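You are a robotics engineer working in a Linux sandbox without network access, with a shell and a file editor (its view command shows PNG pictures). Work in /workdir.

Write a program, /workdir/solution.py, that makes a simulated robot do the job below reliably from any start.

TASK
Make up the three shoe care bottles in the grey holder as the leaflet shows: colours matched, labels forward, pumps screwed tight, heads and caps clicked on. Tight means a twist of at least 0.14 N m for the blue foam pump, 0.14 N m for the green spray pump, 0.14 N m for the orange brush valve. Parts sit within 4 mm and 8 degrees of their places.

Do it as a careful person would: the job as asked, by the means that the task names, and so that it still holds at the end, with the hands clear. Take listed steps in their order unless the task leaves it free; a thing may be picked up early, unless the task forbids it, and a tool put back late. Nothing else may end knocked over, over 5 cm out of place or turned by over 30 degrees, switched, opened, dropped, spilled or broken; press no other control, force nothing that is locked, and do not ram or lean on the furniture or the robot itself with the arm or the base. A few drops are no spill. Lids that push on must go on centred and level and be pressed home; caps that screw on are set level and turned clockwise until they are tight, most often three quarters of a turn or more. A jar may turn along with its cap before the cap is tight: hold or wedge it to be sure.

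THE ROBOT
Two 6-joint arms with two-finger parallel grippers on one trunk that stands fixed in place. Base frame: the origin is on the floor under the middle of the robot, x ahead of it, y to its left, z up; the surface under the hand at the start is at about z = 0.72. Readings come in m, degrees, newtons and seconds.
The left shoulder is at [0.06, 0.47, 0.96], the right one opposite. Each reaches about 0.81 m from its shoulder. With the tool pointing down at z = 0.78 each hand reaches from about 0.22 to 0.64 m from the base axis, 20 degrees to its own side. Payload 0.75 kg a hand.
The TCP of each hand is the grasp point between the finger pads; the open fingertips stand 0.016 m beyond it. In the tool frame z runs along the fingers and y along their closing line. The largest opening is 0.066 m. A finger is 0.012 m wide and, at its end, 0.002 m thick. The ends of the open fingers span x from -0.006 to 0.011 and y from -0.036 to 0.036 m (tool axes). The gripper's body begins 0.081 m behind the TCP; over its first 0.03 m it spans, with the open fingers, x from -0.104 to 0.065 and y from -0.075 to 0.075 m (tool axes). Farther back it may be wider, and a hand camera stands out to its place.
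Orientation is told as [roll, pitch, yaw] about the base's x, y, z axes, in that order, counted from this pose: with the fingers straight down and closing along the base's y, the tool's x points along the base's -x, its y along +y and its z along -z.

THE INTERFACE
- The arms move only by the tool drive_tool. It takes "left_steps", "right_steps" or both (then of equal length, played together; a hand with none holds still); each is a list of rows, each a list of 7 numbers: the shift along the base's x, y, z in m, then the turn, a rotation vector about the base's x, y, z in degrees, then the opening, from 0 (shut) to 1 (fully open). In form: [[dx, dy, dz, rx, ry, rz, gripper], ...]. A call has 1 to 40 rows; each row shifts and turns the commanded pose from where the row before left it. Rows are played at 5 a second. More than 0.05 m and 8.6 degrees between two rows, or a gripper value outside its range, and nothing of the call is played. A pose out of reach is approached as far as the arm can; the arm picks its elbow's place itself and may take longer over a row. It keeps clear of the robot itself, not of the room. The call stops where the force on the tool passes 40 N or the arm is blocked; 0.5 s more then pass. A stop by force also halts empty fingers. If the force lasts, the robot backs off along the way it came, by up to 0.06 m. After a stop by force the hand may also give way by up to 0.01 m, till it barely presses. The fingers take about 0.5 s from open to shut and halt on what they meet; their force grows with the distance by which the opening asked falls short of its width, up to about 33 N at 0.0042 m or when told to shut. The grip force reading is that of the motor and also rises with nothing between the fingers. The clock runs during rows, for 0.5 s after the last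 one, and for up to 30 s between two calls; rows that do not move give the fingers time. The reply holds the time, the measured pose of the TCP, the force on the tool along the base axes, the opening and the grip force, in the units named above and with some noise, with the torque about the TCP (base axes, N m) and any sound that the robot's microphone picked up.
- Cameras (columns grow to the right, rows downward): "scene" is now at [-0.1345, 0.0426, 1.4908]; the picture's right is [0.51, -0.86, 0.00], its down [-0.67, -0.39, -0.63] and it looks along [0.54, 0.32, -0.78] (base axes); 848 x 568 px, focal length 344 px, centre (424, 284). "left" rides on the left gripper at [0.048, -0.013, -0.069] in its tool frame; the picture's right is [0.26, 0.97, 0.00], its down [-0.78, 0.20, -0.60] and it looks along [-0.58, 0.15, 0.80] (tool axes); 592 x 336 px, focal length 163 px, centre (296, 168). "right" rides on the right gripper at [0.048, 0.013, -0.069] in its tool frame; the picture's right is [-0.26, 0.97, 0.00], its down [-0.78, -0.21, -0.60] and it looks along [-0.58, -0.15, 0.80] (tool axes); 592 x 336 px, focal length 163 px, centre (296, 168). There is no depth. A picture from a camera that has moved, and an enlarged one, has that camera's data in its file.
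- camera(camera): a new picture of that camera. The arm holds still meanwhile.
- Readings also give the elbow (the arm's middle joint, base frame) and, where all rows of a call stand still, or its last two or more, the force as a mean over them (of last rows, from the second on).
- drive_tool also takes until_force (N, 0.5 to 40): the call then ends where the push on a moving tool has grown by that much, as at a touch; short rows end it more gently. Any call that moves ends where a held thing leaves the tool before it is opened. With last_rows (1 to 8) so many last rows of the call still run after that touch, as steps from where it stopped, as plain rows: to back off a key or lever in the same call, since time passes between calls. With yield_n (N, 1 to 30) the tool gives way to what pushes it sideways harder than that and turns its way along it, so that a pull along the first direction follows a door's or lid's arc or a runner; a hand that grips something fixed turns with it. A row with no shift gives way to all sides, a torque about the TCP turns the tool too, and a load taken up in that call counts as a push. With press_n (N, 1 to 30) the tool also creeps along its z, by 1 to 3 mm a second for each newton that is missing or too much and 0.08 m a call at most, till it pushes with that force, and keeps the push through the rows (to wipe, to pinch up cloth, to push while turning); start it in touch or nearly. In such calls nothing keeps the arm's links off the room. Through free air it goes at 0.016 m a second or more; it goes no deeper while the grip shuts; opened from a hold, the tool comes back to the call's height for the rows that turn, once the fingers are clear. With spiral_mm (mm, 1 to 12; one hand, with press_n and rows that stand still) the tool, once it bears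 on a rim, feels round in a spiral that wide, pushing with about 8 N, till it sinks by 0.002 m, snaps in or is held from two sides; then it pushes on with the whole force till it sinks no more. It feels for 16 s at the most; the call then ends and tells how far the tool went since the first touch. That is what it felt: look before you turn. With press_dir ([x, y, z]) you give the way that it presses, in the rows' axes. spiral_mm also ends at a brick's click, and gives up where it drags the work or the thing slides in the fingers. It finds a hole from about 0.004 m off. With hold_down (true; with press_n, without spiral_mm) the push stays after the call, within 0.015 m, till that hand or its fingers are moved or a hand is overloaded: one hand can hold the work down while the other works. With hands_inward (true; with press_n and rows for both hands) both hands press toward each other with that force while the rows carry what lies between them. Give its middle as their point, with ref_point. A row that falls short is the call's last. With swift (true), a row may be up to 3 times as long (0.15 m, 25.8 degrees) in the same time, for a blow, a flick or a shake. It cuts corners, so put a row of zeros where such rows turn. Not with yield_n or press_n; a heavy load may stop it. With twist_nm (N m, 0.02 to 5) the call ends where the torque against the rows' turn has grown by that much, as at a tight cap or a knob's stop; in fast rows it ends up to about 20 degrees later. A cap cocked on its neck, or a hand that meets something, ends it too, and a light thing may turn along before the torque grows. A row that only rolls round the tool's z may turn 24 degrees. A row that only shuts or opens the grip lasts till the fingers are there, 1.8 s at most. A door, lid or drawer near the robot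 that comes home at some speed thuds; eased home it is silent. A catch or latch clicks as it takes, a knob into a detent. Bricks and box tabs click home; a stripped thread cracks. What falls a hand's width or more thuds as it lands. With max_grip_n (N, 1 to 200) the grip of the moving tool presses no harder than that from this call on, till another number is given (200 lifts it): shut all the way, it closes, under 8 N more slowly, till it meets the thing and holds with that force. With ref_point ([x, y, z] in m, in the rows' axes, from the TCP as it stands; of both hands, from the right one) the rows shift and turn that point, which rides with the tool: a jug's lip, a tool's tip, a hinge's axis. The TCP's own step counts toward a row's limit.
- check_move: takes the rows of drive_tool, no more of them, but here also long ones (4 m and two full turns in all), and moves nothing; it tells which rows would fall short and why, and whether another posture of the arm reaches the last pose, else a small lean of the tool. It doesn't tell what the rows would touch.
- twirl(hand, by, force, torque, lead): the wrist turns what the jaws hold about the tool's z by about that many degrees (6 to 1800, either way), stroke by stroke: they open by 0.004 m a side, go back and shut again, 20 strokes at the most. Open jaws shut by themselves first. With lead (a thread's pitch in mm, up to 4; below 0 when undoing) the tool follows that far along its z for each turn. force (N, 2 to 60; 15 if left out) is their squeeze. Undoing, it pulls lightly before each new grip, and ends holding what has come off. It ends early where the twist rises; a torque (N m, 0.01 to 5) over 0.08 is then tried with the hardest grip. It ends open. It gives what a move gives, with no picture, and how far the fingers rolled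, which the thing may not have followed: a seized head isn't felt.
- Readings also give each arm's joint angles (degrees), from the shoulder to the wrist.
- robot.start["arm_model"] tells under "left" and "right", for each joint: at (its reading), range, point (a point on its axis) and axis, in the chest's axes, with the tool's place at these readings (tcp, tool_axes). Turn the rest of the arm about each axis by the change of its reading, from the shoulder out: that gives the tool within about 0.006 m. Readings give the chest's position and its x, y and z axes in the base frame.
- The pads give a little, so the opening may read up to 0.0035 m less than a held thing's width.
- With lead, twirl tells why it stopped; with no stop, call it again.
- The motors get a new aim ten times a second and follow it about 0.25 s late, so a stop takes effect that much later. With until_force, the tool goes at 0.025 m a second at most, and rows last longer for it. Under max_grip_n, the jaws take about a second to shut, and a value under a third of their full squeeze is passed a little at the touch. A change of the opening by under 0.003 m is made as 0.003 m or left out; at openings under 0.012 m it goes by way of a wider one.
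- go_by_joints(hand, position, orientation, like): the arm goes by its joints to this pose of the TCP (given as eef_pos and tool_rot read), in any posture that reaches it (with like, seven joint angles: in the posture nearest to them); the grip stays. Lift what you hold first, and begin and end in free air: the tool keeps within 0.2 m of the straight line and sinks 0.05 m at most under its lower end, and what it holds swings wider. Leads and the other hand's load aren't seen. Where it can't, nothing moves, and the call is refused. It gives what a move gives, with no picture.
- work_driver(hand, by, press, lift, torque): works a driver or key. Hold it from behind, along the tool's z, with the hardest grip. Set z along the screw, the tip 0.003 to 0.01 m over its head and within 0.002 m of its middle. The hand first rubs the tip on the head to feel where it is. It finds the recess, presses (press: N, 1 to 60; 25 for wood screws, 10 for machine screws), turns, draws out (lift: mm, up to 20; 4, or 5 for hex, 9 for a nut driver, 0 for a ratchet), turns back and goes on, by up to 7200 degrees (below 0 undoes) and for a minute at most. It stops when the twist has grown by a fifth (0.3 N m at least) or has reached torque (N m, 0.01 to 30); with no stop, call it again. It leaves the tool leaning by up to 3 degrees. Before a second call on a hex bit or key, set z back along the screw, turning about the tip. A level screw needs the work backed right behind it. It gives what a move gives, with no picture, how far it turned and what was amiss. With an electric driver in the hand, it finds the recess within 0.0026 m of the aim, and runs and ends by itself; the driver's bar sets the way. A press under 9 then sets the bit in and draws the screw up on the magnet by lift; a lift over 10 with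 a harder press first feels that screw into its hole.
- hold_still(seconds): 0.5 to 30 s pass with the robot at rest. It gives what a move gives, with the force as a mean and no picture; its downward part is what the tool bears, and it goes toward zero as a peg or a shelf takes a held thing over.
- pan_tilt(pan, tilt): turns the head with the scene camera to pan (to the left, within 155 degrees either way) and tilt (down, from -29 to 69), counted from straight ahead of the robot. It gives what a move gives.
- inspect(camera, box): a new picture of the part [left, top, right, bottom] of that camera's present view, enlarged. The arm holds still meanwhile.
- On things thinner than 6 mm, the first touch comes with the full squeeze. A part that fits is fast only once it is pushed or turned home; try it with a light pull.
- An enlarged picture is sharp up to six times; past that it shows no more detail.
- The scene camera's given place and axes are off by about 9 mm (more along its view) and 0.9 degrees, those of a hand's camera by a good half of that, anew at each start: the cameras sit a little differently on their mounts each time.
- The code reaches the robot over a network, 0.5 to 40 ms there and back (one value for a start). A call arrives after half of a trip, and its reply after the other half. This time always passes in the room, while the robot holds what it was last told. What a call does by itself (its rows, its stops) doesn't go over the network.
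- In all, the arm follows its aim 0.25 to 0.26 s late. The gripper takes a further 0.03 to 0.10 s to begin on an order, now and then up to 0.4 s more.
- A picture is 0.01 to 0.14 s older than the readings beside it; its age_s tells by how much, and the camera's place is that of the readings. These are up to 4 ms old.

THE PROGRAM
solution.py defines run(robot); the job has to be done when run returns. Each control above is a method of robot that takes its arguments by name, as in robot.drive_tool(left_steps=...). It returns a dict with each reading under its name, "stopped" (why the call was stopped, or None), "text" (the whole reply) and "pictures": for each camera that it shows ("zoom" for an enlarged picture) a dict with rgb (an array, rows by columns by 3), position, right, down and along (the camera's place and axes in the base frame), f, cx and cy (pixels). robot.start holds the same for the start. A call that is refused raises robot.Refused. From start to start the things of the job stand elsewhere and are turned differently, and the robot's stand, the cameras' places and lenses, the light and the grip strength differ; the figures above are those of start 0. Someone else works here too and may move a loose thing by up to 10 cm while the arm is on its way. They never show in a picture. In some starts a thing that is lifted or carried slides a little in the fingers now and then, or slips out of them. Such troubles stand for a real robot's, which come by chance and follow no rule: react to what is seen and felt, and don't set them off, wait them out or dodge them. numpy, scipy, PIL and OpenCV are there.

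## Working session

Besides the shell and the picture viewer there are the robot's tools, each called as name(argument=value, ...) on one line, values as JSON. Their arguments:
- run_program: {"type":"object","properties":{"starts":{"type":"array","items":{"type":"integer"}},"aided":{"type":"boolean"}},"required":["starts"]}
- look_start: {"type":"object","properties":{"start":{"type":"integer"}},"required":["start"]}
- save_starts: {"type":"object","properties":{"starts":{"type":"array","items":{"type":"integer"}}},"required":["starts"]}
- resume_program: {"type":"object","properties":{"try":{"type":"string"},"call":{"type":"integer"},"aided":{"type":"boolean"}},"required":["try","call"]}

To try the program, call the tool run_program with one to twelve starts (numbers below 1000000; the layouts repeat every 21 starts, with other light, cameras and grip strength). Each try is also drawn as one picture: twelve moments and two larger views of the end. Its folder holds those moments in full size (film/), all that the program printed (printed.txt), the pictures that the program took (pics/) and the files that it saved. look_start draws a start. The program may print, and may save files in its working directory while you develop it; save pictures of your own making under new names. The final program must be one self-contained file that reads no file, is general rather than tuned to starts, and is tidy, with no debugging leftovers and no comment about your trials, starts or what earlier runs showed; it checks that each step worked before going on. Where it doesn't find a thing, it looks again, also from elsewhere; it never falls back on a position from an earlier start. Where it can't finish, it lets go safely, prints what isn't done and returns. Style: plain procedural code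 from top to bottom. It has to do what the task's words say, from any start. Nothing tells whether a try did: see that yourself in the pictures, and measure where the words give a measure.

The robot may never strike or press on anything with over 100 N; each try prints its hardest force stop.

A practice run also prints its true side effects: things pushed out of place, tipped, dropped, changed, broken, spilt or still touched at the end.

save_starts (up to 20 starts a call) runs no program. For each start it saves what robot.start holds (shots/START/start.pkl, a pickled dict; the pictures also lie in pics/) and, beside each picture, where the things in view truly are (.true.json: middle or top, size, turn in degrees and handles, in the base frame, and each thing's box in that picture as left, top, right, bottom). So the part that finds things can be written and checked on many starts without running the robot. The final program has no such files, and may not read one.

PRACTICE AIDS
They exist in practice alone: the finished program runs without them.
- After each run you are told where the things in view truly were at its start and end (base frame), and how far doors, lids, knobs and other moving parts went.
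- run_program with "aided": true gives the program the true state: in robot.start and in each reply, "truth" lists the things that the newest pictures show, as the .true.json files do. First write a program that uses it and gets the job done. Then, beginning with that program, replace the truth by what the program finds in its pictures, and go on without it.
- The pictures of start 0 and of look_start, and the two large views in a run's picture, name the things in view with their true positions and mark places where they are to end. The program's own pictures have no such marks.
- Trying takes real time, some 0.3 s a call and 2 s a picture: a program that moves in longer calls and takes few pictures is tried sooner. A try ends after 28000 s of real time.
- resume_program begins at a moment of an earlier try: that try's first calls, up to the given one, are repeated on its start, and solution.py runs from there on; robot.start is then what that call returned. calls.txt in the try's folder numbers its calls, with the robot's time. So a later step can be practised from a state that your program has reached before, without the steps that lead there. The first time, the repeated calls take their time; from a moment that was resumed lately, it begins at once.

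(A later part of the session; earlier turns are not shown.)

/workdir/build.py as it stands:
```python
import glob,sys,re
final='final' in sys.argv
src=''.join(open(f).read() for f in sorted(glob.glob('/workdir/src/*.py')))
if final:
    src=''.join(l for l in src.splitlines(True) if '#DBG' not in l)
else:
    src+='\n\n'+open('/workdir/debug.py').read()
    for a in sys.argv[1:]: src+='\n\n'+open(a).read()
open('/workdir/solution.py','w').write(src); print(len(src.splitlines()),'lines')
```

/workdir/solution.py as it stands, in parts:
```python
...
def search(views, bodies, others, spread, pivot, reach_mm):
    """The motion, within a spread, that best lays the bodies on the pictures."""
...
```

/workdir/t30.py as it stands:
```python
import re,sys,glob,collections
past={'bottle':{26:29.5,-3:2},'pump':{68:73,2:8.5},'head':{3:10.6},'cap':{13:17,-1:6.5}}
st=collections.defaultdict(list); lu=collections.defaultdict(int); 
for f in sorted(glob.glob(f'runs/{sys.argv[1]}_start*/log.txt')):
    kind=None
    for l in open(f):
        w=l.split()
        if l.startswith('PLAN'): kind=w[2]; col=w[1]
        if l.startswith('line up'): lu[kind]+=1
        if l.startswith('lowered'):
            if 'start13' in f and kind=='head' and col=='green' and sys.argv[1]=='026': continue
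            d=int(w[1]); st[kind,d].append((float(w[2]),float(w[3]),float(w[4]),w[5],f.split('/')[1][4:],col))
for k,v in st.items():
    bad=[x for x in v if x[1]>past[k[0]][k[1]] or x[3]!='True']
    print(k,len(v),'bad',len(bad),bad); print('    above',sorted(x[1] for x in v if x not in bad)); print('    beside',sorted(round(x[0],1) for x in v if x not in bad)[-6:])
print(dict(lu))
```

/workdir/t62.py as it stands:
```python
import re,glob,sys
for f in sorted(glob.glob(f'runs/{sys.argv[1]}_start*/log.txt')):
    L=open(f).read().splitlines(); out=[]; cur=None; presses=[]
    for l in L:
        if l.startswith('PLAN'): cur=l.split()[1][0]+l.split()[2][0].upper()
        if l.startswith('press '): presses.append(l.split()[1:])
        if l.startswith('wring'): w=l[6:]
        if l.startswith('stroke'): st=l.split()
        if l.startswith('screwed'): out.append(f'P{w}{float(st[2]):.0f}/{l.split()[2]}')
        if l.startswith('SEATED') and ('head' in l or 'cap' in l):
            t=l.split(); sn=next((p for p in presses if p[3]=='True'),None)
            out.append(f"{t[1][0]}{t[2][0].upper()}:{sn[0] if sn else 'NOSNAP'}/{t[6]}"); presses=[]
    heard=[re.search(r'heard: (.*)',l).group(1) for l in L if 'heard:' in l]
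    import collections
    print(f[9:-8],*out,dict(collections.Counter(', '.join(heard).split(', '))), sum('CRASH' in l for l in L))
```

run_program(starts=[82,83,84,85,86,87,88,89,90,91,92,93])

```text
start 82: the program ran to its end; ended at 1615 s after 921 calls; force stops 0; side effects: none; picture: runs/033_start82/film.png
truly, at the start (base frame, m): blue bottle middle [0.336, 0.157, 0.771], turned -179.0 degrees; green bottle middle [0.343, 0.079, 0.771], turned -82.0 degrees; orange bottle middle [0.319, -0.081, 0.771], turned -23.0 degrees; blue foam pump middle [0.376, -0.363, 0.737], turned 125.0 degrees; blue foam head middle [0.38, -0.056, 0.729], turned 166.0 degrees; pale blue cap middle [0.502, -0.321, 0.74], turned -134.0 degrees; green spray pump middle [0.4, -0.125, 0.737], turned 104.0 degrees; green spray button middle [0.524, 0.152, 0.729], turned 91.0 degrees; pale green cap middle [0.437, -0.331, 0.74], turned 78.0 degrees; orange brush valve middle [0.476, -0.185, 0.737], turned 88.0 degrees; orange brush head middle [0.47, 0.202, 0.731], turned -49.0 degrees; pale orange cap middle [0.365, -0.002, 0.74], turned 174.0 degrees; dryer door middle [0.53, -0.517, 0.844], turned to 0.0 degrees (shut 0.0, open 110.0); dryer dial middle [0.526, -0.6, 0.988], turned to 0.0 degrees (shut 0.0, open 180.0); neutral polish lid middle [0.57, -0.2, 0.74], turned -80.0 degrees; neutral polish tin middle [0.57, -0.2, 0.731], turned -80.0 degrees
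truly, at the end (base frame, m): blue bottle middle [0.468, 0.054, 0.777], turned -90.0 degrees; green bottle middle [0.468, -0.02, 0.777], turned -90.0 degrees; orange bottle middle [0.467, -0.096, 0.777], turned -90.0 degrees; blue foam pump middle [0.468, 0.054, 0.803], turned -152.0 degrees; pale blue cap middle [0.468, 0.054, 0.853], turned -27.0 degrees; green spray pump middle [0.468, -0.02, 0.803], turned 180.0 degrees; pale green cap middle [0.468, -0.02, 0.853], turned -163.0 degrees; orange brush valve middle [0.467, -0.096, 0.803], turned 133.0 degrees; orange brush head middle [0.467, -0.096, 0.854], turned -126.0 degrees; pale orange cap middle [0.467, -0.096, 0.853], turned 133.0 degrees; dryer dial middle [0.526, -0.6, 0.988], turned to 0.0 degrees (shut 0.0, open 180.0); dryer door middle [0.53, -0.517, 0.844], turned to 0.0 degrees (shut 0.0, open 110.0); dryer start key middle [0.532, -0.688, 0.996], slid to -0.0 (shut 0.0, open 0.004); yellow tray middle [0.405, 0.355, 0.731], turned -90.0 degrees; sponge middle [0.58, 0.42, 0.736]; care set leaflet middle [0.724, -0.524, 1.163], turned -111.0 degrees
truly, parts that move: dryer door turns from 0 (shut) to 110 (open) degrees: 0 at the start, 0 to 0 on the way, 0 at the end; dryer dial turns from 0 (shut) to 180 (open) degrees: 0 at the start, 0 to 0 on the way, 0 at the end; dryer start key slides from 0 (shut) to 4 (open) mm: -0 at the start, -0 to -0 on the way, -0 at the end; top drawer slides from 0 (shut) to 575 (open) mm: 0 at the start, 0 to 0 on the way, 0 at the end
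Setback: the orange cap is not where it was.
Looking for the orange cap.
All three bottles are made up.

start 83: the program ran to its end; ended at 1651 s after 910 calls; force stops 0; side effects: none; picture: runs/033_start83/film.png
truly, at the start (base frame, m): blue bottle middle [0.41, 0.204, 0.771], turned -75.0 degrees; green bottle middle [0.304, 0.112, 0.771], turned -136.0 degrees; orange bottle middle [0.376, 0.085, 0.771], turned -167.0 degrees; blue foam pump middle [0.381, -0.318, 0.737], turned 26.0 degrees; blue foam head middle [0.501, -0.298, 0.729], turned 14.0 degrees; pale blue cap middle [0.514, 0.2, 0.74], turned -122.0 degrees; green spray pump middle [0.466, -0.112, 0.764], turned 0.0 degrees; green spray button middle [0.39, -0.129, 0.729], turned 10.0 degrees; pale green cap middle [0.359, -0.077, 0.74], turned -78.0 degrees; orange brush valve middle [0.282, -0.326, 0.737], turned -131.0 degrees; orange brush head middle [0.371, 0.026, 0.731], turned -130.0 degrees; pale orange cap middle [0.321, -0.17, 0.74], turned -39.0 degrees; dryer door middle [0.53, -0.517, 0.844], turned to 0.0 degrees (shut 0.0, open 110.0); dryer dial middle [0.526, -0.6, 0.988], turned to 0.0 degrees (shut 0.0, open 180.0); dryer start key middle [0.532, -0.688, 0.996], slid to -0.0 (shut 0.0, open 0.004); neutral polish lid middle [0.57, -0.2, 0.74], turned -80.0 degrees
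truly, at the end (base frame, m): blue bottle middle [0.467, 0.055, 0.777], turned -90.0 degrees; green bottle middle [0.468, -0.02, 0.777], turned -90.0 degrees; orange bottle middle [0.468, -0.096, 0.777], turned -90.0 degrees; blue foam pump middle [0.467, 0.055, 0.803], turned -156.0 degrees; pale blue cap middle [0.467, 0.055, 0.853], turned 176.0 degrees; green spray pump middle [0.468, -0.02, 0.803], turned -108.0 degrees; pale green cap middle [0.468, -0.02, 0.853], turned -30.0 degrees; orange brush valve middle [0.468, -0.096, 0.803], turned -140.0 degrees; orange brush head middle [0.468, -0.096, 0.854], turned -130.0 degrees; pale orange cap middle [0.468, -0.096, 0.853], turned 81.0 degrees; dryer dial middle [0.526, -0.6, 0.988], turned to 0.0 degrees (shut 0.0, open 180.0); dryer door middle [0.53, -0.517, 0.844], turned to 0.0 degrees (shut 0.0, open 110.0); dryer start key middle [0.532, -0.688, 0.996], slid to -0.0 (shut 0.0, open 0.004); yellow tray middle [0.405, 0.355, 0.731], turned -90.0 degrees; sponge middle [0.58, 0.42, 0.736]
truly, parts that move: dryer door turns from 0 (shut) to 110 (open) degrees: 0 at the start, 0 to 0 on the way, 0 at the end; dryer dial turns from 0 (shut) to 180 (open) degrees: 0 at the start, 0 to 0 on the way, 0 at the end; dryer start key slides from 0 (shut) to 4 (open) mm: -0 at the start, -0 to -0 on the way, -0 at the end; top drawer slides from 0 (shut) to 575 (open) mm: 0 at the start, 0 to 0 on the way, 0 at the end
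Setback: the orange pump cannot be set there as it is held.
All three bottles are made up.

start 84: the program ran to its end; ended at 1568 s after 876 calls; force stops 0; side effects: none; picture: runs/033_start84/film.png
truly, at the start (base frame, m): blue bottle middle [0.395, 0.286, 0.771], turned -48.0 degrees; green bottle middle [0.41, 0.47, 0.771], turned 89.0 degrees; orange bottle middle [0.316, 0.395, 0.771], turned 174.0 degrees; blue foam pump middle [0.45, 0.334, 0.776], turned 164.0 degrees; blue foam head middle [0.511, 0.002, 0.729], turned 158.0 degrees; pale blue cap middle [0.412, -0.103, 0.74], turned -171.0 degrees; green spray pump middle [0.412, -0.007, 0.737], turned -43.0 degrees; green spray button middle [0.304, 0.278, 0.729], turned 141.0 degrees; pale green cap middle [0.338, 0.188, 0.74], turned 95.0 degrees; orange brush valve middle [0.398, 0.182, 0.737], turned 57.0 degrees; orange brush head middle [0.349, 0.102, 0.731], turned -7.0 degrees; pale orange cap middle [0.437, 0.123, 0.74], turned -10.0 degrees; yellow tray middle [0.405, 0.655, 0.731], turned -90.0 degrees; dryer door middle [0.53, -0.217, 0.844], turned to 0.0 degrees (shut 0.0, open 110.0); dryer dial middle [0.526, -0.3, 0.988], turned to 0.0 degrees (shut 0.0, open 180.0); neutral polish lid middle [0.57, 0.1, 0.74], turned -80.0 degrees
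truly, at the end (base frame, m): blue bottle middle [0.468, 0.354, 0.777], turned -90.0 degrees; green bottle middle [0.468, 0.279, 0.777], turned -90.0 degrees; orange bottle middle [0.467, 0.206, 0.777], turned -90.0 degrees; blue foam pump middle [0.468, 0.354, 0.803], turned -109.0 degrees; pale blue cap middle [0.468, 0.354, 0.853], turned 128.0 degrees; green spray pump middle [0.468, 0.279, 0.803], turned -130.0 degrees; pale green cap middle [0.468, 0.279, 0.853], turned -126.0 degrees; orange brush valve middle [0.467, 0.206, 0.803], turned -151.0 degrees; pale orange cap middle [0.467, 0.206, 0.853], turned 25.0 degrees; dryer start key middle [0.532, -0.388, 0.996], slid to -0.0 (shut 0.0, open 0.004); dryer dial middle [0.526, -0.3, 0.988], turned to 0.0 degrees (shut 0.0, open 180.0); yellow tray middle [0.405, 0.655, 0.731], turned -90.0 degrees; dryer door middle [0.53, -0.217, 0.844], turned to 0.0 degrees (shut 0.0, open 110.0)
truly, parts that move: dryer door turns from 0 (shut) to 110 (open) degrees: 0 at the start, 0 to 0 on the way, 0 at the end; dryer dial turns from 0 (shut) to 180 (open) degrees: 0 at the start, 0 to 0 on the way, 0 at the end; dryer start key slides from 0 (shut) to 4 (open) mm: -0 at the start, -0 to -0 on the way, -0 at the end; top drawer slides from 0 (shut) to 575 (open) mm: 0 at the start, 0 to 0 on the way, 0 at the end
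All three bottles are made up.

start 85: the program ran to its end; ended at 1649 s after 901 calls; force stops 0; side effects: none; picture: runs/033_start85/film.png
truly, at the start (base frame, m): blue bottle middle [0.312, -0.006, 0.771], turned 137.0 degrees; green bottle middle [0.328, 0.149, 0.771], turned 166.0 degrees; orange bottle middle [0.421, 0.154, 0.771], turned 18.0 degrees; blue foam pump middle [0.343, -0.189, 0.737], turned 162.0 degrees; blue foam head middle [0.393, -0.103, 0.729], turned 95.0 degrees; pale blue cap middle [0.315, -0.11, 0.74], turned -72.0 degrees; green spray pump middle [0.526, 0.023, 0.737], turned 167.0 degrees; green spray button middle [0.387, -0.047, 0.729], turned 37.0 degrees; pale green cap middle [0.444, -0.17, 0.74], turned 66.0 degrees; orange brush valve middle [0.558, -0.06, 0.74], turned -24.0 degrees; orange brush head middle [0.447, -0.329, 0.731], turned -60.0 degrees; pale orange cap middle [0.319, -0.369, 0.74], turned 140.0 degrees; neutral polish lid middle [0.57, -0.2, 0.74], turned -80.0 degrees; neutral polish tin middle [0.57, -0.2, 0.731], turned -80.0 degrees; black polish lid middle [0.66, -0.23, 0.74], turned -110.0 degrees; dryer door middle [0.53, -0.517, 0.844], turned to 0.0 degrees (shut 0.0, open 110.0)
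truly, at the end (base frame, m): blue bottle middle [0.469, 0.055, 0.777], turned -90.0 degrees; green bottle middle [0.467, -0.021, 0.777], turned -90.0 degrees; orange bottle middle [0.467, -0.096, 0.777], turned -90.0 degrees; blue foam pump middle [0.469, 0.055, 0.803], turned -145.0 degrees; pale blue cap middle [0.469, 0.055, 0.853], turned -102.0 degrees; green spray pump middle [0.467, -0.021, 0.803], turned -170.0 degrees; pale green cap middle [0.467, -0.021, 0.853], turned 19.0 degrees; orange brush valve middle [0.467, -0.096, 0.803], turned 170.0 degrees; orange brush head middle [0.467, -0.096, 0.854], turned -18.0 degrees; pale orange cap middle [0.467, -0.096, 0.853], turned -63.0 degrees; dryer dial middle [0.526, -0.6, 0.988], turned to 0.0 degrees (shut 0.0, open 180.0); dryer door middle [0.53, -0.517, 0.844], turned to 0.0 degrees (shut 0.0, open 110.0); dryer start key middle [0.532, -0.688, 0.996], slid to -0.0 (shut 0.0, open 0.004); yellow tray middle [0.405, 0.355, 0.731], turned -90.0 degrees; sponge middle [0.58, 0.42, 0.736]; care set leaflet middle [0.72, -0.538, 1.163], turned -107.0 degrees
truly, parts that move: dryer door turns from 0 (shut) to 110 (open) degrees: 0 at the start, 0 to 0 on the way, 0 at the end; dryer start key slides from 0 (shut) to 4 (open) mm: -0 at the start, -0 to -0 on the way, -0 at the end; dryer dial turns from 0 (shut) to 180 (open) degrees: 0 at the start, 0 to 0 on the way, 0 at the end; top drawer slides from 0 (shut) to 575 (open) mm: 0 at the start, 0 to 0 on the way, 0 at the end; second drawer slides from 0 (shut) to 575 (open) mm: 0 at the start, 0 to 0 on the way, 0 at the end
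All three bottles are made up.

start 86: the program ran to its end; ended at 1763 s after 983 calls; force stops 0; side effects: none; picture: runs/033_start86/film.png
truly, at the start (base frame, m): blue bottle middle [0.371, 0.339, 0.771], turned 120.0 degrees; green bottle middle [0.356, 0.223, 0.771], turned 26.0 degrees; orange bottle middle [0.387, 0.117, 0.771], turned -85.0 degrees; blue foam pump middle [0.483, 0.145, 0.757], turned 145.0 degrees; blue foam head middle [0.348, 0.04, 0.729], turned -60.0 degrees; pale blue cap middle [0.302, -0.196, 0.74], turned 20.0 degrees; green spray pump middle [0.412, -0.157, 0.737], turned -45.0 degrees; green spray button middle [0.494, -0.175, 0.729], turned -126.0 degrees; pale green cap middle [0.279, 0.233, 0.74], turned -115.0 degrees; orange brush valve middle [0.411, 0.224, 0.736], turned -25.0 degrees; orange brush head middle [0.297, 0.03, 0.731], turned -147.0 degrees; pale orange cap middle [0.325, 0.092, 0.74], turned -12.0 degrees; neutral polish lid middle [0.57, -0.05, 0.74], turned -80.0 degrees; yellow tray middle [0.405, 0.505, 0.731], turned -90.0 degrees; neutral polish tin middle [0.57, -0.05, 0.731], turned -80.0 degrees; spare plastic tub middle [0.66, 0.39, 0.751], turned -87.0 degrees
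truly, at the end (base frame, m): blue bottle middle [0.468, 0.204, 0.777], turned -91.0 degrees; green bottle middle [0.468, 0.13, 0.777], turned -90.0 degrees; orange bottle middle [0.467, 0.055, 0.777], turned -90.0 degrees; blue foam pump middle [0.468, 0.204, 0.803], turned 143.0 degrees; pale blue cap middle [0.468, 0.204, 0.853], turned 38.0 degrees; green spray pump middle [0.468, 0.13, 0.803], turned -117.0 degrees; pale green cap middle [0.468, 0.13, 0.853], turned 37.0 degrees; orange brush valve middle [0.467, 0.055, 0.803], turned 44.0 degrees; pale orange cap middle [0.467, 0.055, 0.853], turned 64.0 degrees; dryer dial middle [0.526, -0.45, 0.988], turned to 0.0 degrees (shut 0.0, open 180.0); dryer start key middle [0.532, -0.538, 0.996], slid to -0.0 (shut 0.0, open 0.004); yellow tray middle [0.405, 0.505, 0.731], turned -90.0 degrees; dryer door middle [0.53, -0.367, 0.844], turned to 0.0 degrees (shut 0.0, open 110.0); sponge middle [0.58, 0.57, 0.736]
truly, parts that move: dryer door turns from 0 (shut) to 110 (open) degrees: 0 at the start, 0 to 0 on the way, 0 at the end; dryer dial turns from 0 (shut) to 180 (open) degrees: 0 at the start, 0 to 0 on the way, 0 at the end; dryer start key slides from 0 (shut) to 4 (open) mm: -0 at the start, -0 to -0 on the way, -0 at the end; top drawer slides from 0 (shut) to 575 (open) mm: 0 at the start, 0 to 0 on the way, 0 at the end
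Setback: there is less room round the blue pump than it seemed.
All three bottles are made up.

start 87: the program ran to its end; ended at 1591 s after 914 calls; force stops 0; side effects: none; picture: runs/033_start87/film.png
truly, at the start (base frame, m): blue bottle middle [0.329, 0.093, 0.771], turned -70.0 degrees; green bottle middle [0.489, 0.201, 0.771], turned -158.0 degrees; orange bottle middle [0.392, 0.176, 0.771], turned -50.0 degrees; blue foam pump middle [0.371, -0.154, 0.737], turned 84.0 degrees; blue foam head middle [0.338, -0.049, 0.729], turned 111.0 degrees; pale blue cap middle [0.459, 0.084, 0.74], turned 28.0 degrees; green spray pump middle [0.431, -0.09, 0.737], turned -30.0 degrees; green spray button middle [0.329, -0.313, 0.729], turned -88.0 degrees; pale green cap middle [0.442, -0.153, 0.74], turned -62.0 degrees; orange brush valve middle [0.535, -0.162, 0.737], turned 161.0 degrees; orange brush head middle [0.39, 0.07, 0.731], turned 157.0 degrees; pale orange cap middle [0.392, -0.009, 0.74], turned 8.0 degrees; neutral polish lid middle [0.62, -0.2, 0.74], turned -80.0 degrees; dryer door middle [0.58, -0.517, 0.844], turned to 0.0 degrees (shut 0.0, open 110.0); neutral polish tin middle [0.62, -0.2, 0.731], turned -80.0 degrees; black polish lid middle [0.71, -0.23, 0.74], turned -110.0 degrees
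truly, at the end (base frame, m): blue bottle middle [0.518, 0.056, 0.777], turned -90.0 degrees; green bottle middle [0.517, -0.02, 0.777], turned -90.0 degrees; orange bottle middle [0.517, -0.095, 0.777], turned -90.0 degrees; blue foam pump middle [0.518, 0.056, 0.803], turned -133.0 degrees; pale blue cap middle [0.518, 0.056, 0.853], turned -12.0 degrees; green spray pump middle [0.517, -0.02, 0.803], turned -146.0 degrees; pale green cap middle [0.517, -0.02, 0.853], turned 12.0 degrees; orange brush valve middle [0.517, -0.095, 0.803], turned -111.0 degrees; orange brush head middle [0.518, -0.095, 0.854], turned 91.0 degrees; pale orange cap middle [0.517, -0.095, 0.853], turned -7.0 degrees; dryer dial middle [0.576, -0.6, 0.988], turned to 0.0 degrees (shut 0.0, open 180.0); dryer door middle [0.58, -0.517, 0.844], turned to 0.0 degrees (shut 0.0, open 110.0); dryer start key middle [0.582, -0.688, 0.996], slid to -0.0 (shut 0.0, open 0.004); yellow tray middle [0.455, 0.355, 0.731], turned -90.0 degrees
truly, parts that move: dryer door turns from 0 (shut) to 110 (open) degrees: 0 at the start, 0 to 0 on the way, 0 at the end; dryer dial turns from 0 (shut) to 180 (open) degrees: 0 at the start, 0 to 0 on the way, 0 at the end; dryer start key slides from 0 (shut) to 4 (open) mm: -0 at the start, -0 to -0 on the way, -0 at the end; top drawer slides from 0 (shut) to 575 (open) mm: 0 at the start, 0 to 0 on the way, 0 at the end
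All three bottles are made up.

start 88: the program ran to its end; ended at 1855 s after 994 calls; force stops 0; side effects: none; picture: runs/033_start88/film.png
truly, at the start (base frame, m): blue bottle middle [0.448, 0.22, 0.771], turned 143.0 degrees; green bottle middle [0.555, 0.22, 0.771], turned -1.0 degrees; orange bottle middle [0.361, 0.241, 0.771], turned 84.0 degrees; blue foam pump middle [0.585, -0.237, 0.737], turned 176.0 degrees; blue foam head middle [0.38, -0.276, 0.729], turned -176.0 degrees; pale blue cap middle [0.358, 0.078, 0.74], turned -42.0 degrees; green spray pump middle [0.343, -0.111, 0.736], turned 107.0 degrees; green spray button middle [0.411, -0.014, 0.729], turned -59.0 degrees; pale green cap middle [0.406, -0.323, 0.74], turned 82.0 degrees; orange brush valve middle [0.521, -0.131, 0.737], turned 27.0 degrees; orange brush head middle [0.409, 0.149, 0.731], turned -69.0 degrees; pale orange cap middle [0.338, 0.005, 0.74], turned -131.0 degrees; dryer door middle [0.58, -0.467, 0.844], turned to 0.0 degrees (shut 0.0, open 110.0); dryer dial middle [0.576, -0.55, 0.988], turned to 0.0 degrees (shut 0.0, open 180.0); neutral polish lid middle [0.62, -0.15, 0.74], turned -80.0 degrees; yellow tray middle [0.455, 0.405, 0.731], turned -90.0 degrees
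truly, at the end (base frame, m): blue bottle middle [0.518, 0.105, 0.777], turned -91.0 degrees; green bottle middle [0.517, 0.029, 0.777], turned -90.0 degrees; orange bottle middle [0.517, -0.045, 0.777], turned -90.0 degrees; blue foam pump middle [0.518, 0.105, 0.803], turned -102.0 degrees; pale blue cap middle [0.518, 0.105, 0.853], turned 29.0 degrees; green spray pump middle [0.517, 0.029, 0.803], turned 108.0 degrees; pale green cap middle [0.517, 0.029, 0.853], turned 19.0 degrees; orange brush valve middle [0.517, -0.045, 0.803], turned -124.0 degrees; orange brush head middle [0.517, -0.045, 0.854], turned -9.0 degrees; pale orange cap middle [0.517, -0.045, 0.853], turned 170.0 degrees; dryer dial middle [0.576, -0.55, 0.988], turned to 0.0 degrees (shut 0.0, open 180.0); dryer start key middle [0.582, -0.638, 0.996], slid to -0.0 (shut 0.0, open 0.004); dryer door middle [0.58, -0.467, 0.844], turned to 0.0 degrees (shut 0.0, open 110.0); yellow tray middle [0.455, 0.405, 0.731], turned -90.0 degrees
truly, parts that move: dryer door turns from 0 (shut) to 110 (open) degrees: 0 at the start, 0 to 0 on the way, 0 at the end; dryer dial turns from 0 (shut) to 180 (open) degrees: 0 at the start, 0 to 0 on the way, 0 at the end; dryer start key slides from 0 (shut) to 4 (open) mm: -0 at the start, -0 to -0 on the way, -0 at the end; top drawer slides from 0 (shut) to 575 (open) mm: 0 at the start, 0 to 0 on the way, 0 at the end
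Setback: the orange bottle slipped out of the fingers.
Looking for the orange bottle.
Setback: there is less room round the blue pump than it seemed.
Setback: the blue pump slipped out of the fingers.
Looking for the blue pump.
All three bottles are made up.

start 89: the program ran to its end; ended at 1979 s after 1088 calls; force stops 0; side effects: none; picture: runs/033_start89/film.png
truly, at the start (base frame, m): blue bottle middle [0.519, 0.31, 0.771], turned 132.0 degrees; green bottle middle [0.406, 0.243, 0.771], turned -1.0 degrees; orange bottle middle [0.391, 0.123, 0.771], turned 131.0 degrees; blue foam pump middle [0.616, 0.084, 0.741], turned 64.0 degrees; blue foam head middle [0.321, 0.115, 0.729], turned 162.0 degrees; pale blue cap middle [0.324, 0.261, 0.74], turned -85.0 degrees; green spray pump middle [0.355, 0.006, 0.737], turned -115.0 degrees; green spray button middle [0.427, 0.021, 0.729], turned -84.0 degrees; pale green cap middle [0.35, -0.08, 0.74], turned 58.0 degrees; orange brush valve middle [0.359, -0.104, 0.736], turned 93.0 degrees; orange brush head middle [0.516, 0.244, 0.731], turned 124.0 degrees; pale orange cap middle [0.532, -0.088, 0.74], turned 168.0 degrees; yellow tray middle [0.455, 0.455, 0.731], turned -90.0 degrees; neutral polish lid middle [0.62, -0.1, 0.74], turned -80.0 degrees; neutral polish tin middle [0.62, -0.1, 0.731], turned -80.0 degrees; spare plastic tub middle [0.71, 0.34, 0.751], turned -87.0 degrees
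truly, at the end (base frame, m): blue bottle middle [0.519, 0.155, 0.777], turned -90.0 degrees; green bottle middle [0.518, 0.079, 0.777], turned -90.0 degrees; orange bottle middle [0.517, 0.004, 0.777], turned -90.0 degrees; blue foam pump middle [0.519, 0.155, 0.803], turned 92.0 degrees; pale blue cap middle [0.519, 0.155, 0.853], turned 21.0 degrees; green spray pump middle [0.518, 0.079, 0.803], turned 168.0 degrees; pale green cap middle [0.518, 0.079, 0.853], turned -121.0 degrees; orange brush valve middle [0.517, 0.004, 0.803], turned 117.0 degrees; orange brush head middle [0.517, 0.004, 0.854], turned 153.0 degrees; pale orange cap middle [0.517, 0.004, 0.853], turned -24.0 degrees; dryer dial middle [0.576, -0.5, 0.988], turned to 0.0 degrees (shut 0.0, open 180.0); dryer start key middle [0.582, -0.588, 0.996], slid to -0.0 (shut 0.0, open 0.004); yellow tray middle [0.455, 0.455, 0.731], turned -90.0 degrees; dryer door middle [0.58, -0.417, 0.844], turned to 0.0 degrees (shut 0.0, open 110.0)
truly, parts that move: dryer dial turns from 0 (shut) to 180 (open) degrees: 0 at the start, 0 to 0 on the way, 0 at the end; dryer start key slides from 0 (shut) to 4 (open) mm: -0 at the start, -0 to -0 on the way, -0 at the end; dryer door turns from 0 (shut) to 110 (open) degrees: 0 at the start, 0 to 0 on the way, 0 at the end; top drawer slides from 0 (shut) to 575 (open) mm: 0 at the start, 0 to 0 on the way, 0 at the end
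Setback: the orange bottle slipped out of the fingers.
Looking for the orange bottle.
Setback: the green pump is not where it was.
Looking for the green pump.
Setback: the green head slipped out of the fingers.
Looking for the green head.
All three bottles are made up.

start 90: the program ran to its end; ended at 1913 s after 1025 calls; force stops 0; side effects: none; picture: runs/033_start90/film.png
truly, at the start (base frame, m): blue bottle middle [0.524, 0.24, 0.771], turned 107.0 degrees; green bottle middle [0.411, 0.032, 0.771], turned 135.0 degrees; orange bottle middle [0.415, 0.186, 0.771], turned -112.0 degrees; blue foam pump middle [0.415, -0.151, 0.737], turned -18.0 degrees; blue foam head middle [0.572, -0.256, 0.729], turned 30.0 degrees; pale blue cap middle [0.426, -0.044, 0.74], turned 28.0 degrees; green spray pump middle [0.573, -0.06, 0.737], turned -176.0 degrees; green spray button middle [0.51, -0.129, 0.729], turned -82.0 degrees; pale green cap middle [0.509, -0.273, 0.74], turned 48.0 degrees; orange brush valve middle [0.602, 0.068, 0.74], turned -6.0 degrees; orange brush head middle [0.449, -0.296, 0.731], turned 139.0 degrees; pale orange cap middle [0.357, -0.04, 0.74], turned -96.0 degrees; yellow tray middle [0.455, 0.405, 0.731], turned -90.0 degrees
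truly, at the end (base frame, m): blue bottle middle [0.517, 0.105, 0.777], turned -90.0 degrees; green bottle middle [0.518, 0.03, 0.777], turned -90.0 degrees; orange bottle middle [0.518, -0.046, 0.777], turned -90.0 degrees; blue foam pump middle [0.517, 0.105, 0.803], turned -147.0 degrees; pale blue cap middle [0.517, 0.105, 0.853], turned 61.0 degrees; green spray pump middle [0.518, 0.03, 0.803], turned -135.0 degrees; pale green cap middle [0.518, 0.03, 0.853], turned 80.0 degrees; orange brush valve middle [0.518, -0.046, 0.803], turned -137.0 degrees; orange brush head middle [0.518, -0.046, 0.854], turned 95.0 degrees; pale orange cap middle [0.518, -0.046, 0.853], turned -154.0 degrees; dryer dial middle [0.576, -0.55, 0.988], turned to 0.0 degrees (shut 0.0, open 180.0); dryer start key middle [0.582, -0.638, 0.996], slid to -0.0 (shut 0.0, open 0.004); dryer door middle [0.58, -0.467, 0.844], turned to -0.0 degrees (shut 0.0, open 110.0); yellow tray middle [0.455, 0.405, 0.731], turned -90.0 degrees
truly, parts that move: dryer dial turns from 0 (shut) to 180 (open) degrees: 0 at the start, 0 to 0 on the way, 0 at the end; dryer start key slides from 0 (shut) to 4 (open) mm: -0 at the start, -0 to -0 on the way, -0 at the end; dryer door turns from 0 (shut) to 110 (open) degrees: 0 at the start, 0 to 0 on the way, -0 at the end; top drawer slides from 0 (shut) to 575 (open) mm: 0 at the start, 0 to 0 on the way, 0 at the end; second drawer slides from 0 (shut) to 575 (open) mm: 0 at the start, 0 to 0 on the way, 0 at the end
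Looking for the green pump.
Setback: the green head slipped out of the fingers.
Looking for the green head.
Setback: the fingers met something at the green head.
All three bottles are made up.

start 91: the program ran to its end; ended at 1629 s after 899 calls; force stops 0; side effects: none; picture: runs/033_start91/film.png
truly, at the start (base frame, m): blue bottle middle [0.397, 0.179, 0.771], turned 150.0 degrees; green bottle middle [0.362, 0.311, 0.771], turned -89.0 degrees; orange bottle middle [0.326, 0.096, 0.771], turned -48.0 degrees; blue foam pump middle [0.52, 0.071, 0.737], turned 175.0 degrees; blue foam head middle [0.366, -0.084, 0.729], turned -126.0 degrees; pale blue cap middle [0.305, 0.196, 0.74], turned 51.0 degrees; green spray pump middle [0.33, -0.238, 0.737], turned 88.0 degrees; green spray button middle [0.276, -0.06, 0.729], turned -174.0 degrees; pale green cap middle [0.397, -0.239, 0.74], turned -20.0 degrees; orange brush valve middle [0.411, 0.098, 0.737], turned 7.0 degrees; orange brush head middle [0.518, -0.185, 0.731], turned -134.0 degrees; pale orange cap middle [0.353, -0.02, 0.74], turned 125.0 degrees; neutral polish lid middle [0.57, -0.1, 0.74], turned -80.0 degrees; yellow tray middle [0.405, 0.455, 0.731], turned -90.0 degrees; neutral polish tin middle [0.57, -0.1, 0.731], turned -80.0 degrees; spare plastic tub middle [0.66, 0.34, 0.751], turned -87.0 degrees
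truly, at the end (base frame, m): blue bottle middle [0.469, 0.155, 0.777], turned -90.0 degrees; green bottle middle [0.467, 0.08, 0.777], turned -90.0 degrees; orange bottle middle [0.467, 0.004, 0.777], turned -90.0 degrees; blue foam pump middle [0.469, 0.155, 0.803], turned 82.0 degrees; pale blue cap middle [0.469, 0.155, 0.853], turned 162.0 degrees; green spray pump middle [0.467, 0.08, 0.803], turned -148.0 degrees; pale green cap middle [0.467, 0.08, 0.853], turned -65.0 degrees; orange brush valve middle [0.467, 0.004, 0.803], turned 121.0 degrees; pale orange cap middle [0.467, 0.004, 0.853], turned 133.0 degrees; dryer dial middle [0.526, -0.5, 0.988], turned to 0.0 degrees (shut 0.0, open 180.0); dryer start key middle [0.532, -0.588, 0.996], slid to -0.0 (shut 0.0, open 0.004); dryer door middle [0.53, -0.417, 0.844], turned to 0.0 degrees (shut 0.0, open 110.0); yellow tray middle [0.405, 0.455, 0.731], turned -90.0 degrees; sponge middle [0.58, 0.52, 0.736]
truly, parts that move: dryer door turns from 0 (shut) to 110 (open) degrees: 0 at the start, 0 to 0 on the way, 0 at the end; dryer dial turns from 0 (shut) to 180 (open) degrees: 0 at the start, 0 to 0 on the way, 0 at the end; dryer start key slides from 0 (shut) to 4 (open) mm: -0 at the start, -0 to -0 on the way, -0 at the end; top drawer slides from 0 (shut) to 575 (open) mm: 0 at the start, 0 to 0 on the way, 0 at the end; second drawer slides from 0 (shut) to 575 (open) mm: 0 at the start, 0 to 0 on the way, 0 at the end
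Setback: the orange head is not where it was.
Looking for the orange head.
All three bottles are made up.

start 92: the program ran to its end; ended at 1608 s after 895 calls; force stops 0; side effects: none; picture: runs/033_start92/film.png
truly, at the start (base frame, m): blue bottle middle [0.346, 0.223, 0.771], turned 89.0 degrees; green bottle middle [0.373, 0.285, 0.771], turned 4.0 degrees; orange bottle middle [0.457, 0.357, 0.771], turned -32.0 degrees; blue foam pump middle [0.321, -0.014, 0.737], turned -175.0 degrees; blue foam head middle [0.345, 0.152, 0.729], turned -24.0 degrees; pale blue cap middle [0.355, 0.079, 0.74], turned -103.0 degrees; green spray pump middle [0.267, -0.092, 0.737], turned -94.0 degrees; green spray button middle [0.408, 0.215, 0.729], turned -118.0 degrees; pale green cap middle [0.396, -0.191, 0.74], turned -74.0 degrees; orange brush valve middle [0.519, 0.131, 0.737], turned 173.0 degrees; orange brush head middle [0.457, -0.161, 0.731], turned 138.0 degrees; pale orange cap middle [0.257, 0.058, 0.74], turned 153.0 degrees; neutral polish lid middle [0.57, -0.05, 0.74], turned -80.0 degrees; neutral polish tin middle [0.57, -0.05, 0.731], turned -80.0 degrees; yellow tray middle [0.405, 0.505, 0.731], turned -90.0 degrees; spare plastic tub middle [0.66, 0.39, 0.751], turned -87.0 degrees
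truly, at the end (base frame, m): blue bottle middle [0.468, 0.205, 0.777], turned -91.0 degrees; green bottle middle [0.468, 0.129, 0.777], turned -90.0 degrees; orange bottle middle [0.467, 0.056, 0.777], turned -90.0 degrees; blue foam pump middle [0.468, 0.205, 0.803], turned 88.0 degrees; pale blue cap middle [0.468, 0.205, 0.853], turned 167.0 degrees; green spray pump middle [0.468, 0.129, 0.803], turned -165.0 degrees; pale green cap middle [0.468, 0.129, 0.853], turned -101.0 degrees; orange brush valve middle [0.467, 0.056, 0.803], turned 165.0 degrees; pale orange cap middle [0.467, 0.056, 0.853], turned 64.0 degrees; dryer dial middle [0.526, -0.45, 0.988], turned to 0.0 degrees (shut 0.0, open 180.0); dryer start key middle [0.532, -0.538, 0.996], slid to -0.0 (shut 0.0, open 0.004); yellow tray middle [0.405, 0.505, 0.731], turned -90.0 degrees; dryer door middle [0.53, -0.367, 0.844], turned to 0.0 degrees (shut 0.0, open 110.0); sponge middle [0.58, 0.57, 0.736]
truly, parts that move: dryer dial turns from 0 (shut) to 180 (open) degrees: 0 at the start, 0 to 0 on the way, 0 at the end; dryer door turns from 0 (shut) to 110 (open) degrees: 0 at the start, 0 to 0 on the way, 0 at the end; dryer start key slides from 0 (shut) to 4 (open) mm: -0 at the start, -0 to -0 on the way, -0 at the end; top drawer slides from 0 (shut) to 575 (open) mm: 0 at the start, 0 to 0 on the way, 0 at the end
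All three bottles are made up.

start 93: the program ran to its end; ended at 1481 s after 827 calls; force stops 0; side effects: none; picture: runs/033_start93/film.png
truly, at the start (base frame, m): blue bottle middle [0.366, 0.198, 0.771], turned 150.0 degrees; green bottle middle [0.482, 0.202, 0.771], turned -14.0 degrees; orange bottle middle [0.295, 0.154, 0.771], turned 22.0 degrees; blue foam pump middle [0.325, -0.129, 0.736], turned 101.0 degrees; blue foam head middle [0.493, -0.191, 0.729], turned -123.0 degrees; pale blue cap middle [0.394, 0.11, 0.74], turned 44.0 degrees; green spray pump middle [0.395, -0.314, 0.737], turned -35.0 degrees; green spray button middle [0.414, -0.175, 0.729], turned -32.0 degrees; pale green cap middle [0.338, -0.335, 0.74], turned 18.0 degrees; orange brush valve middle [0.343, -0.197, 0.736], turned -56.0 degrees; orange brush head middle [0.425, 0.176, 0.731], turned -179.0 degrees; pale orange cap middle [0.337, -0.05, 0.74], turned -109.0 degrees; neutral polish lid middle [0.57, -0.2, 0.74], turned -80.0 degrees; neutral polish tin middle [0.57, -0.2, 0.731], turned -80.0 degrees; dryer door middle [0.53, -0.517, 0.844], turned to 0.0 degrees (shut 0.0, open 110.0); dryer dial middle [0.526, -0.6, 0.988], turned to 0.0 degrees (shut 0.0, open 180.0)
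truly, at the end (base frame, m): blue bottle middle [0.467, 0.055, 0.777], turned -90.0 degrees; green bottle middle [0.467, -0.021, 0.777], turned -90.0 degrees; orange bottle middle [0.467, -0.096, 0.777], turned -90.0 degrees; blue foam pump middle [0.467, 0.055, 0.803], turned 179.0 degrees; pale blue cap middle [0.467, 0.055, 0.853], turned -11.0 degrees; green spray pump middle [0.467, -0.021, 0.803], turned -121.0 degrees; pale green cap middle [0.467, -0.021, 0.853], turned -71.0 degrees; orange brush valve middle [0.467, -0.096, 0.803], turned -2.0 degrees; orange brush head middle [0.467, -0.096, 0.854], turned -152.0 degrees; pale orange cap middle [0.467, -0.096, 0.853], turned -95.0 degrees; dryer dial middle [0.526, -0.6, 0.988], turned to 0.0 degrees (shut 0.0, open 180.0); dryer door middle [0.53, -0.517, 0.844], turned to 0.0 degrees (shut 0.0, open 110.0); dryer start key middle [0.532, -0.688, 0.996], slid to -0.0 (shut 0.0, open 0.004); yellow tray middle [0.405, 0.355, 0.731], turned -90.0 degrees; sponge middle [0.58, 0.42, 0.736]; care set leaflet middle [0.717, -0.539, 1.163], turned -107.0 degrees
truly, parts that move: dryer door turns from 0 (shut) to 110 (open) degrees: 0 at the start, 0 to 0 on the way, 0 at the end; dryer dial turns from 0 (shut) to 180 (open) degrees: 0 at the start, 0 to 0 on the way, 0 at the end; dryer start key slides from 0 (shut) to 4 (open) mm: -0 at the start, -0 to -0 on the way, -0 at the end; top drawer slides from 0 (shut) to 575 (open) mm: 0 at the start, 0 to 0 on the way, 0 at the end
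All three bottles are made up.
```

```bash
cd /workdir; export OMP_NUM_THREADS=1; python3 t62.py 033; python3 t30.py 033 | grep " bad " | cut -c1-500; grep -c CRASH runs/033_start*/log.txt | tr '\n' ' '; grep -h "hardest press" runs/033_start*/log.txt | sed -E 's/.*(hardest press[^N]*N).*/\1/' | sort | uniq -c; grep -h "thud" runs/033_start*/log.txt | cut -c1-200
```

```text
start82 P[0.28 0.4]728/-0.0 P[0.31 0.39]728/-0.4 P[0.32 0.39]732/-0.1 gH:8/0.1 oH:12/1.5 bH:8/0.3 bC:4/0.3 gC:8/0.5 oC:8/-0.3 {'snap': 6} 0
start83 P[0.31 0.56]728/-0.3 P[0.51 0.31]736/-0.6 P[0.29 0.29]732/-0.3 bH:8/0.7 gH:8/0.4 oH:12/0.5 bC:8/0.0 gC:10/-0.0 oC:8/-0.2 {'snap': 6} 0
start84 P[0.28 0.32]732/-0.7 P[0.12 0.33 0.33]736/-0.6 P[0.41 0.4]732/-0.5 bH:8/0.7 gH:10/0.6 oH:16/0.5 bC:4/-0.2 gC:8/-0.3 oC:10/-0.2 {'snap': 6} 0
start85 P[0.28 0.3]724/-0.4 P[0.28 0.29]728/-0.5 P[0.53 0.65]732/-0.1 bH:8/0.6 gH:8/0.4 oH:10/1.7 bC:6/0.2 gC:8/-0.0 oC:6/-0.4 {'snap': 6} 0
start86 P[0.41 0.32]732/-0.8 P[0.22 0.25 0.28]728/-0.3 P[0.41 0.34]732/-0.6 bH:10/0.5 gH:8/0.5 oH:12/0.5 bC:6/-0.2 gC:8/0.3 oC:8/0.1 {'snap': 6} 0
start87 P[0.26 0.37]728/-0.1 P[0.25 0.29]720/-0.3 P[0.31 0.36]724/-0.6 bH:8/0.4 gH:10/0.5 oH:10/1.6 bC:8/0.2 gC:8/-0.1 oC:6/-0.2 {'snap': 6} 0
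start88 P[0.32 0.34]724/-0.2 P[0.36 0.55]736/-0.5 P[0.51 0.38]736/-0.5 bH:8/0.6 gH:10/0.4 oH:12/1.3 bC:6/-0.4 gC:8/-0.1 oC:8/-0.4 {'snap': 6} 0
start89 P[0.29 0.27]724/-0.6 P[0.3 0.32]724/-0.1 P[0.33 0.37]724/-0.3 bH:10/0.4 oH:12/1.0 gH:6/0.3 bC:6/-0.3 gC:6/0.0 oC:8/-0.5 {'snap': 6} 0
start90 P[0.28 0.26]724/-0.2 P[0.43 0.56]736/-0.1 P[0.26 0.3]728/-0.2 bH:8/0.5 oH:12/1.2 gH:8/0.1 bC:8/0.4 gC:6/0.2 oC:10/-0.3 {'snap': 6, 'thud': 1} 0
start91 P[0.33 0.29]732/-0.7 P[0.3 0.27]728/-0.3 P[0.28 0.23 0.33]732/0.1 bH:8/0.5 gH:10/0.5 oH:12/0.4 bC:8/-0.1 gC:6/-0.2 oC:8/-0.2 {'snap': 6} 0
start92 P[0.4 0.46]732/-0.6 P[0.44 0.36]732/-0.5 P[0.27 0.29]724/-0.1 bH:10/0.6 gH:6/0.6 oH:14/0.3 bC:8/0.2 gC:8/0.2 oC:10/-0.3 {'snap': 6} 0
start93 P[0.28 0.25]724/-0.2 P[0.31 0.42]728/-0.4 P[0.43 0.47]732/-0.2 bH:10/0.7 gH:10/0.5 oH:12/1.6 bC:10/0.1 gC:10/0.0 oC:8/-0.1 {'snap': 6} 0
('bottle', 26) 40 bad 4 [(0.17, 29.9, 0.29, 'True', 'start83', 'orange'), (1.18, 30.5, 0.65, 'True', 'start84', 'blue'), (1.2, 30.5, 0.38, 'True', 'start87', 'orange'), (1.38, 30.6, 0.2, 'True', 'start87', 'orange')]
('bottle', -3) 36 bad 0 []
('pump', 68) 37 bad 0 []
('pump', 2) 37 bad 1 [(1.76, 11.6, 0.35, 'True', 'start82', 'orange')]
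('head', 3) 38 bad 2 [(1.97, 10.9, 0.9, 'True', 'start83', 'orange'), (1.88, 11.3, 1.06, 'True', 'start89', 'blue')]
('cap', 13) 36 bad 0 []
('cap', -1) 36 bad 0 []
runs/033_start82/log.txt:0 runs/033_start83/log.txt:0 runs/033_start84/log.txt:0 runs/033_start85/log.txt:0 runs/033_start86/log.txt:0 runs/033_start87/log.txt:0 runs/033_start88/log.txt:0 runs/033_start89/log.txt:0 runs/033_start90/log.txt:0 runs/033_start91/log.txt:0 runs/033_start92/log.txt:0 runs/033_start93/log.txt:0   #726 1429.2 r 55 [499.7 -338.5 1000.6] w0.0 g 20.6 F [-2.7 0 0] T [0 -0.01 0.02]  stopped in row 23 (right hand): the held thing left the tool; the commanded pose is now the measured one heard: thud
```

View /workdir/runs/033_start88/film.png

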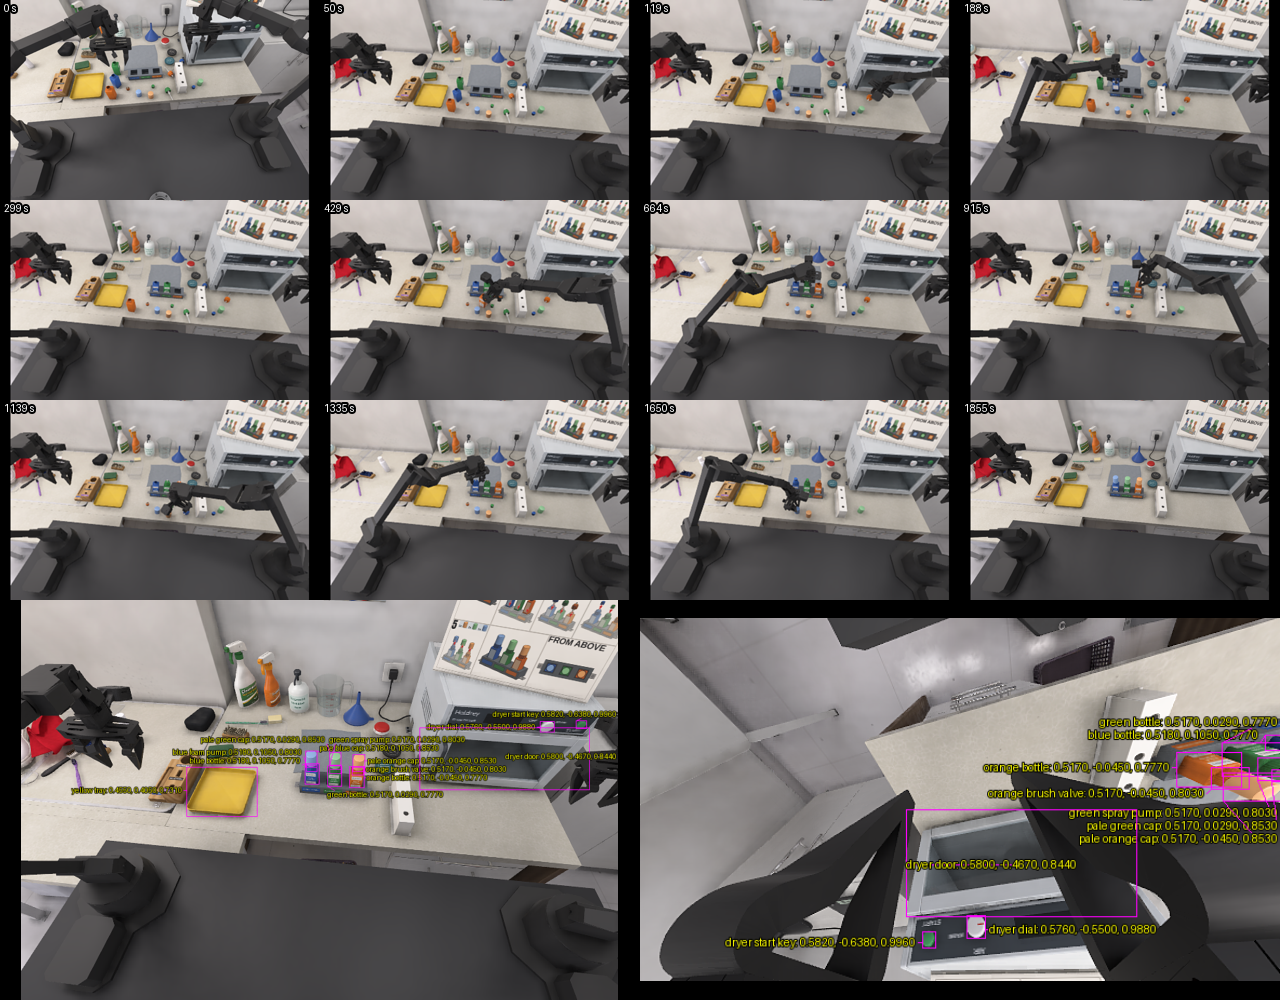

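```bash
cd /workdir; python3 build.py final; python3 -m pyflakes solution.py 2>&1 | head; cat > chk.py <<'E'
import ast, re, builtins, collections
src = open('/workdir/solution.py').read(); tree = ast.parse(src)
loads = collections.Counter(n.id for n in ast.walk(tree) if isinstance(n, ast.Name) and isinstance(n.ctx, ast.Load))
top = set()
for n in tree.body:
    if isinstance(n, (ast.FunctionDef, ast.ClassDef)): top.add(n.name)
    elif isinstance(n, ast.Assign): top |= {m.id for t in n.targets for m in ast.walk(t) if isinstance(m, ast.Name)}
    elif isinstance(n, (ast.Import, ast.ImportFrom)): top |= {a.asname or a.name for a in n.names}
print('unused top', [t for t in top if not loads[t]])
for f in tree.body:
    if isinstance(f, ast.FunctionDef):
        st = {m.id for m in ast.walk(f) if isinstance(m, ast.Name) and isinstance(m.ctx, ast.Store)} | {a.arg for m in ast.walk(f) if isinstance(m, ast.arguments) for a in m.args + m.kwonlyargs + [x for x in (m.vararg, m.kwarg) if x]} | {m.name for m in ast.walk(f) if isinstance(m, (ast.FunctionDef, ast.ExceptHandler)) and m is not f and m.name}
        ld = {m.id for m in ast.walk(f) if isinstance(m, ast.Name) and isinstance(m.ctx, ast.Load)}
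        if st - ld - {'_'}: print('unused local', f.name, st - ld - {'_'})
        und = ld - st - top - set(dir(builtins))
        if und: print('UNDEFINED', f.name, und)
        if st & top: print('shadows', f.name, st & top)
attr_st = {n.attr for n in ast.walk(tree) if isinstance(n, ast.Attribute) and isinstance(n.ctx, ast.Store)} | {k.arg for n in ast.walk(tree) if isinstance(n, ast.Call) and getattr(n.func, 'id', '') == 'Record' for k in n.keywords if k.arg}
attr_ld = {n.attr for n in ast.walk(tree) if isinstance(n, ast.Attribute) and isinstance(n.ctx, ast.Load)}
print('attrs never read', attr_st - attr_ld)
print('long', collections.Counter(min(len(l) // 10 * 10, 200) for l in src.splitlines() if len(l) >= 120))
print([l for l in src.splitlines() if re.search(r'DBG|\blog\(|checkpoint|truth|open\(|pickle|trial run|start \d|run \d', l)])
E
python3 chk.py; grep -n "#" solution.py | cut -c1-170
```

```text
2443 lines
python3.13: No module named pyflakes
unused top ['wrap']
shadows block {'corners'}
shadows match_edges {'line'}
unused local ways_out {'gone'}
shadows plan_stroke {'run'}
attrs never read set()
long Counter({120: 46, 130: 16, 140: 5, 150: 2})
[]
28:# ---------------------------------------------------------------- poses
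107:# ---------------------------------------------------------------- shapes
108:# A shape is a few convex solids and flat marks. Its tone tells how each shows in a picture.
109:# Sizes are in mm; z runs up a part's axis, and labels face -x.
216:# ---------------------------------------------------------------- pictures and fitting
502:# ---------------------------------------------------------------- the arms
503:# Joint angles are waist, shoulder, elbow, forearm roll, wrist pitch and wrist roll. "Read" poses
504:# are those that the motors report; "true" ones have the calibration applied.
519:# The calibration: joint zeros, joint flex per N m, the arm's base, the camera's mount, a local rest.
755:# ---------------------------------------------------------------- looking
976:# ---------------------------------------------------------------- finding things
1125:# ---------------------------------------------------------------- clearance
1132:# The robot keeps its hands from behind and below this edge, a little off its own deck.
1135:# What else stands at the bench, in the holder's axes (mm): cloth, tray, tin, tub, the dryer with its
1136:# handle and plug, and the things along the walls.
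1227:# ---------------------------------------------------------------- choosing grips
1228:# A hold is the tool's pose in a part's own axes. A part that cannot go straight to its seat is
1229:# put down at a free spot on the table and taken afresh from there.
1236:# The angles from upright at which a part may be put down, the best first.
1239:# Where the pads may take a part: height on its axis and width (mm), cost, and whether it can be fitted so.
1244:# Where it may be pinched in a tight place: range of heights and width (mm), the angle by which the
1245:# closing line is turned towards the axis, how much more or less that may be, and the room (mm) forfeited.
1594:# ---------------------------------------------------------------- choosing paths
1727:# ---------------------------------------------------------------- getting about and surveying
1914:# ---------------------------------------------------------------- watching
1987:# ---------------------------------------------------------------- taking and putting down
2134:# ---------------------------------------------------------------- fitting parts
2135:# The stages on each kind's way to its seat, in mm above it: the height at which it is lined up, how
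2136:# closely, the place on its axis that counts, the height to which it is lowered, and the one that it must pass.
2326:# ---------------------------------------------------------------- the job
```

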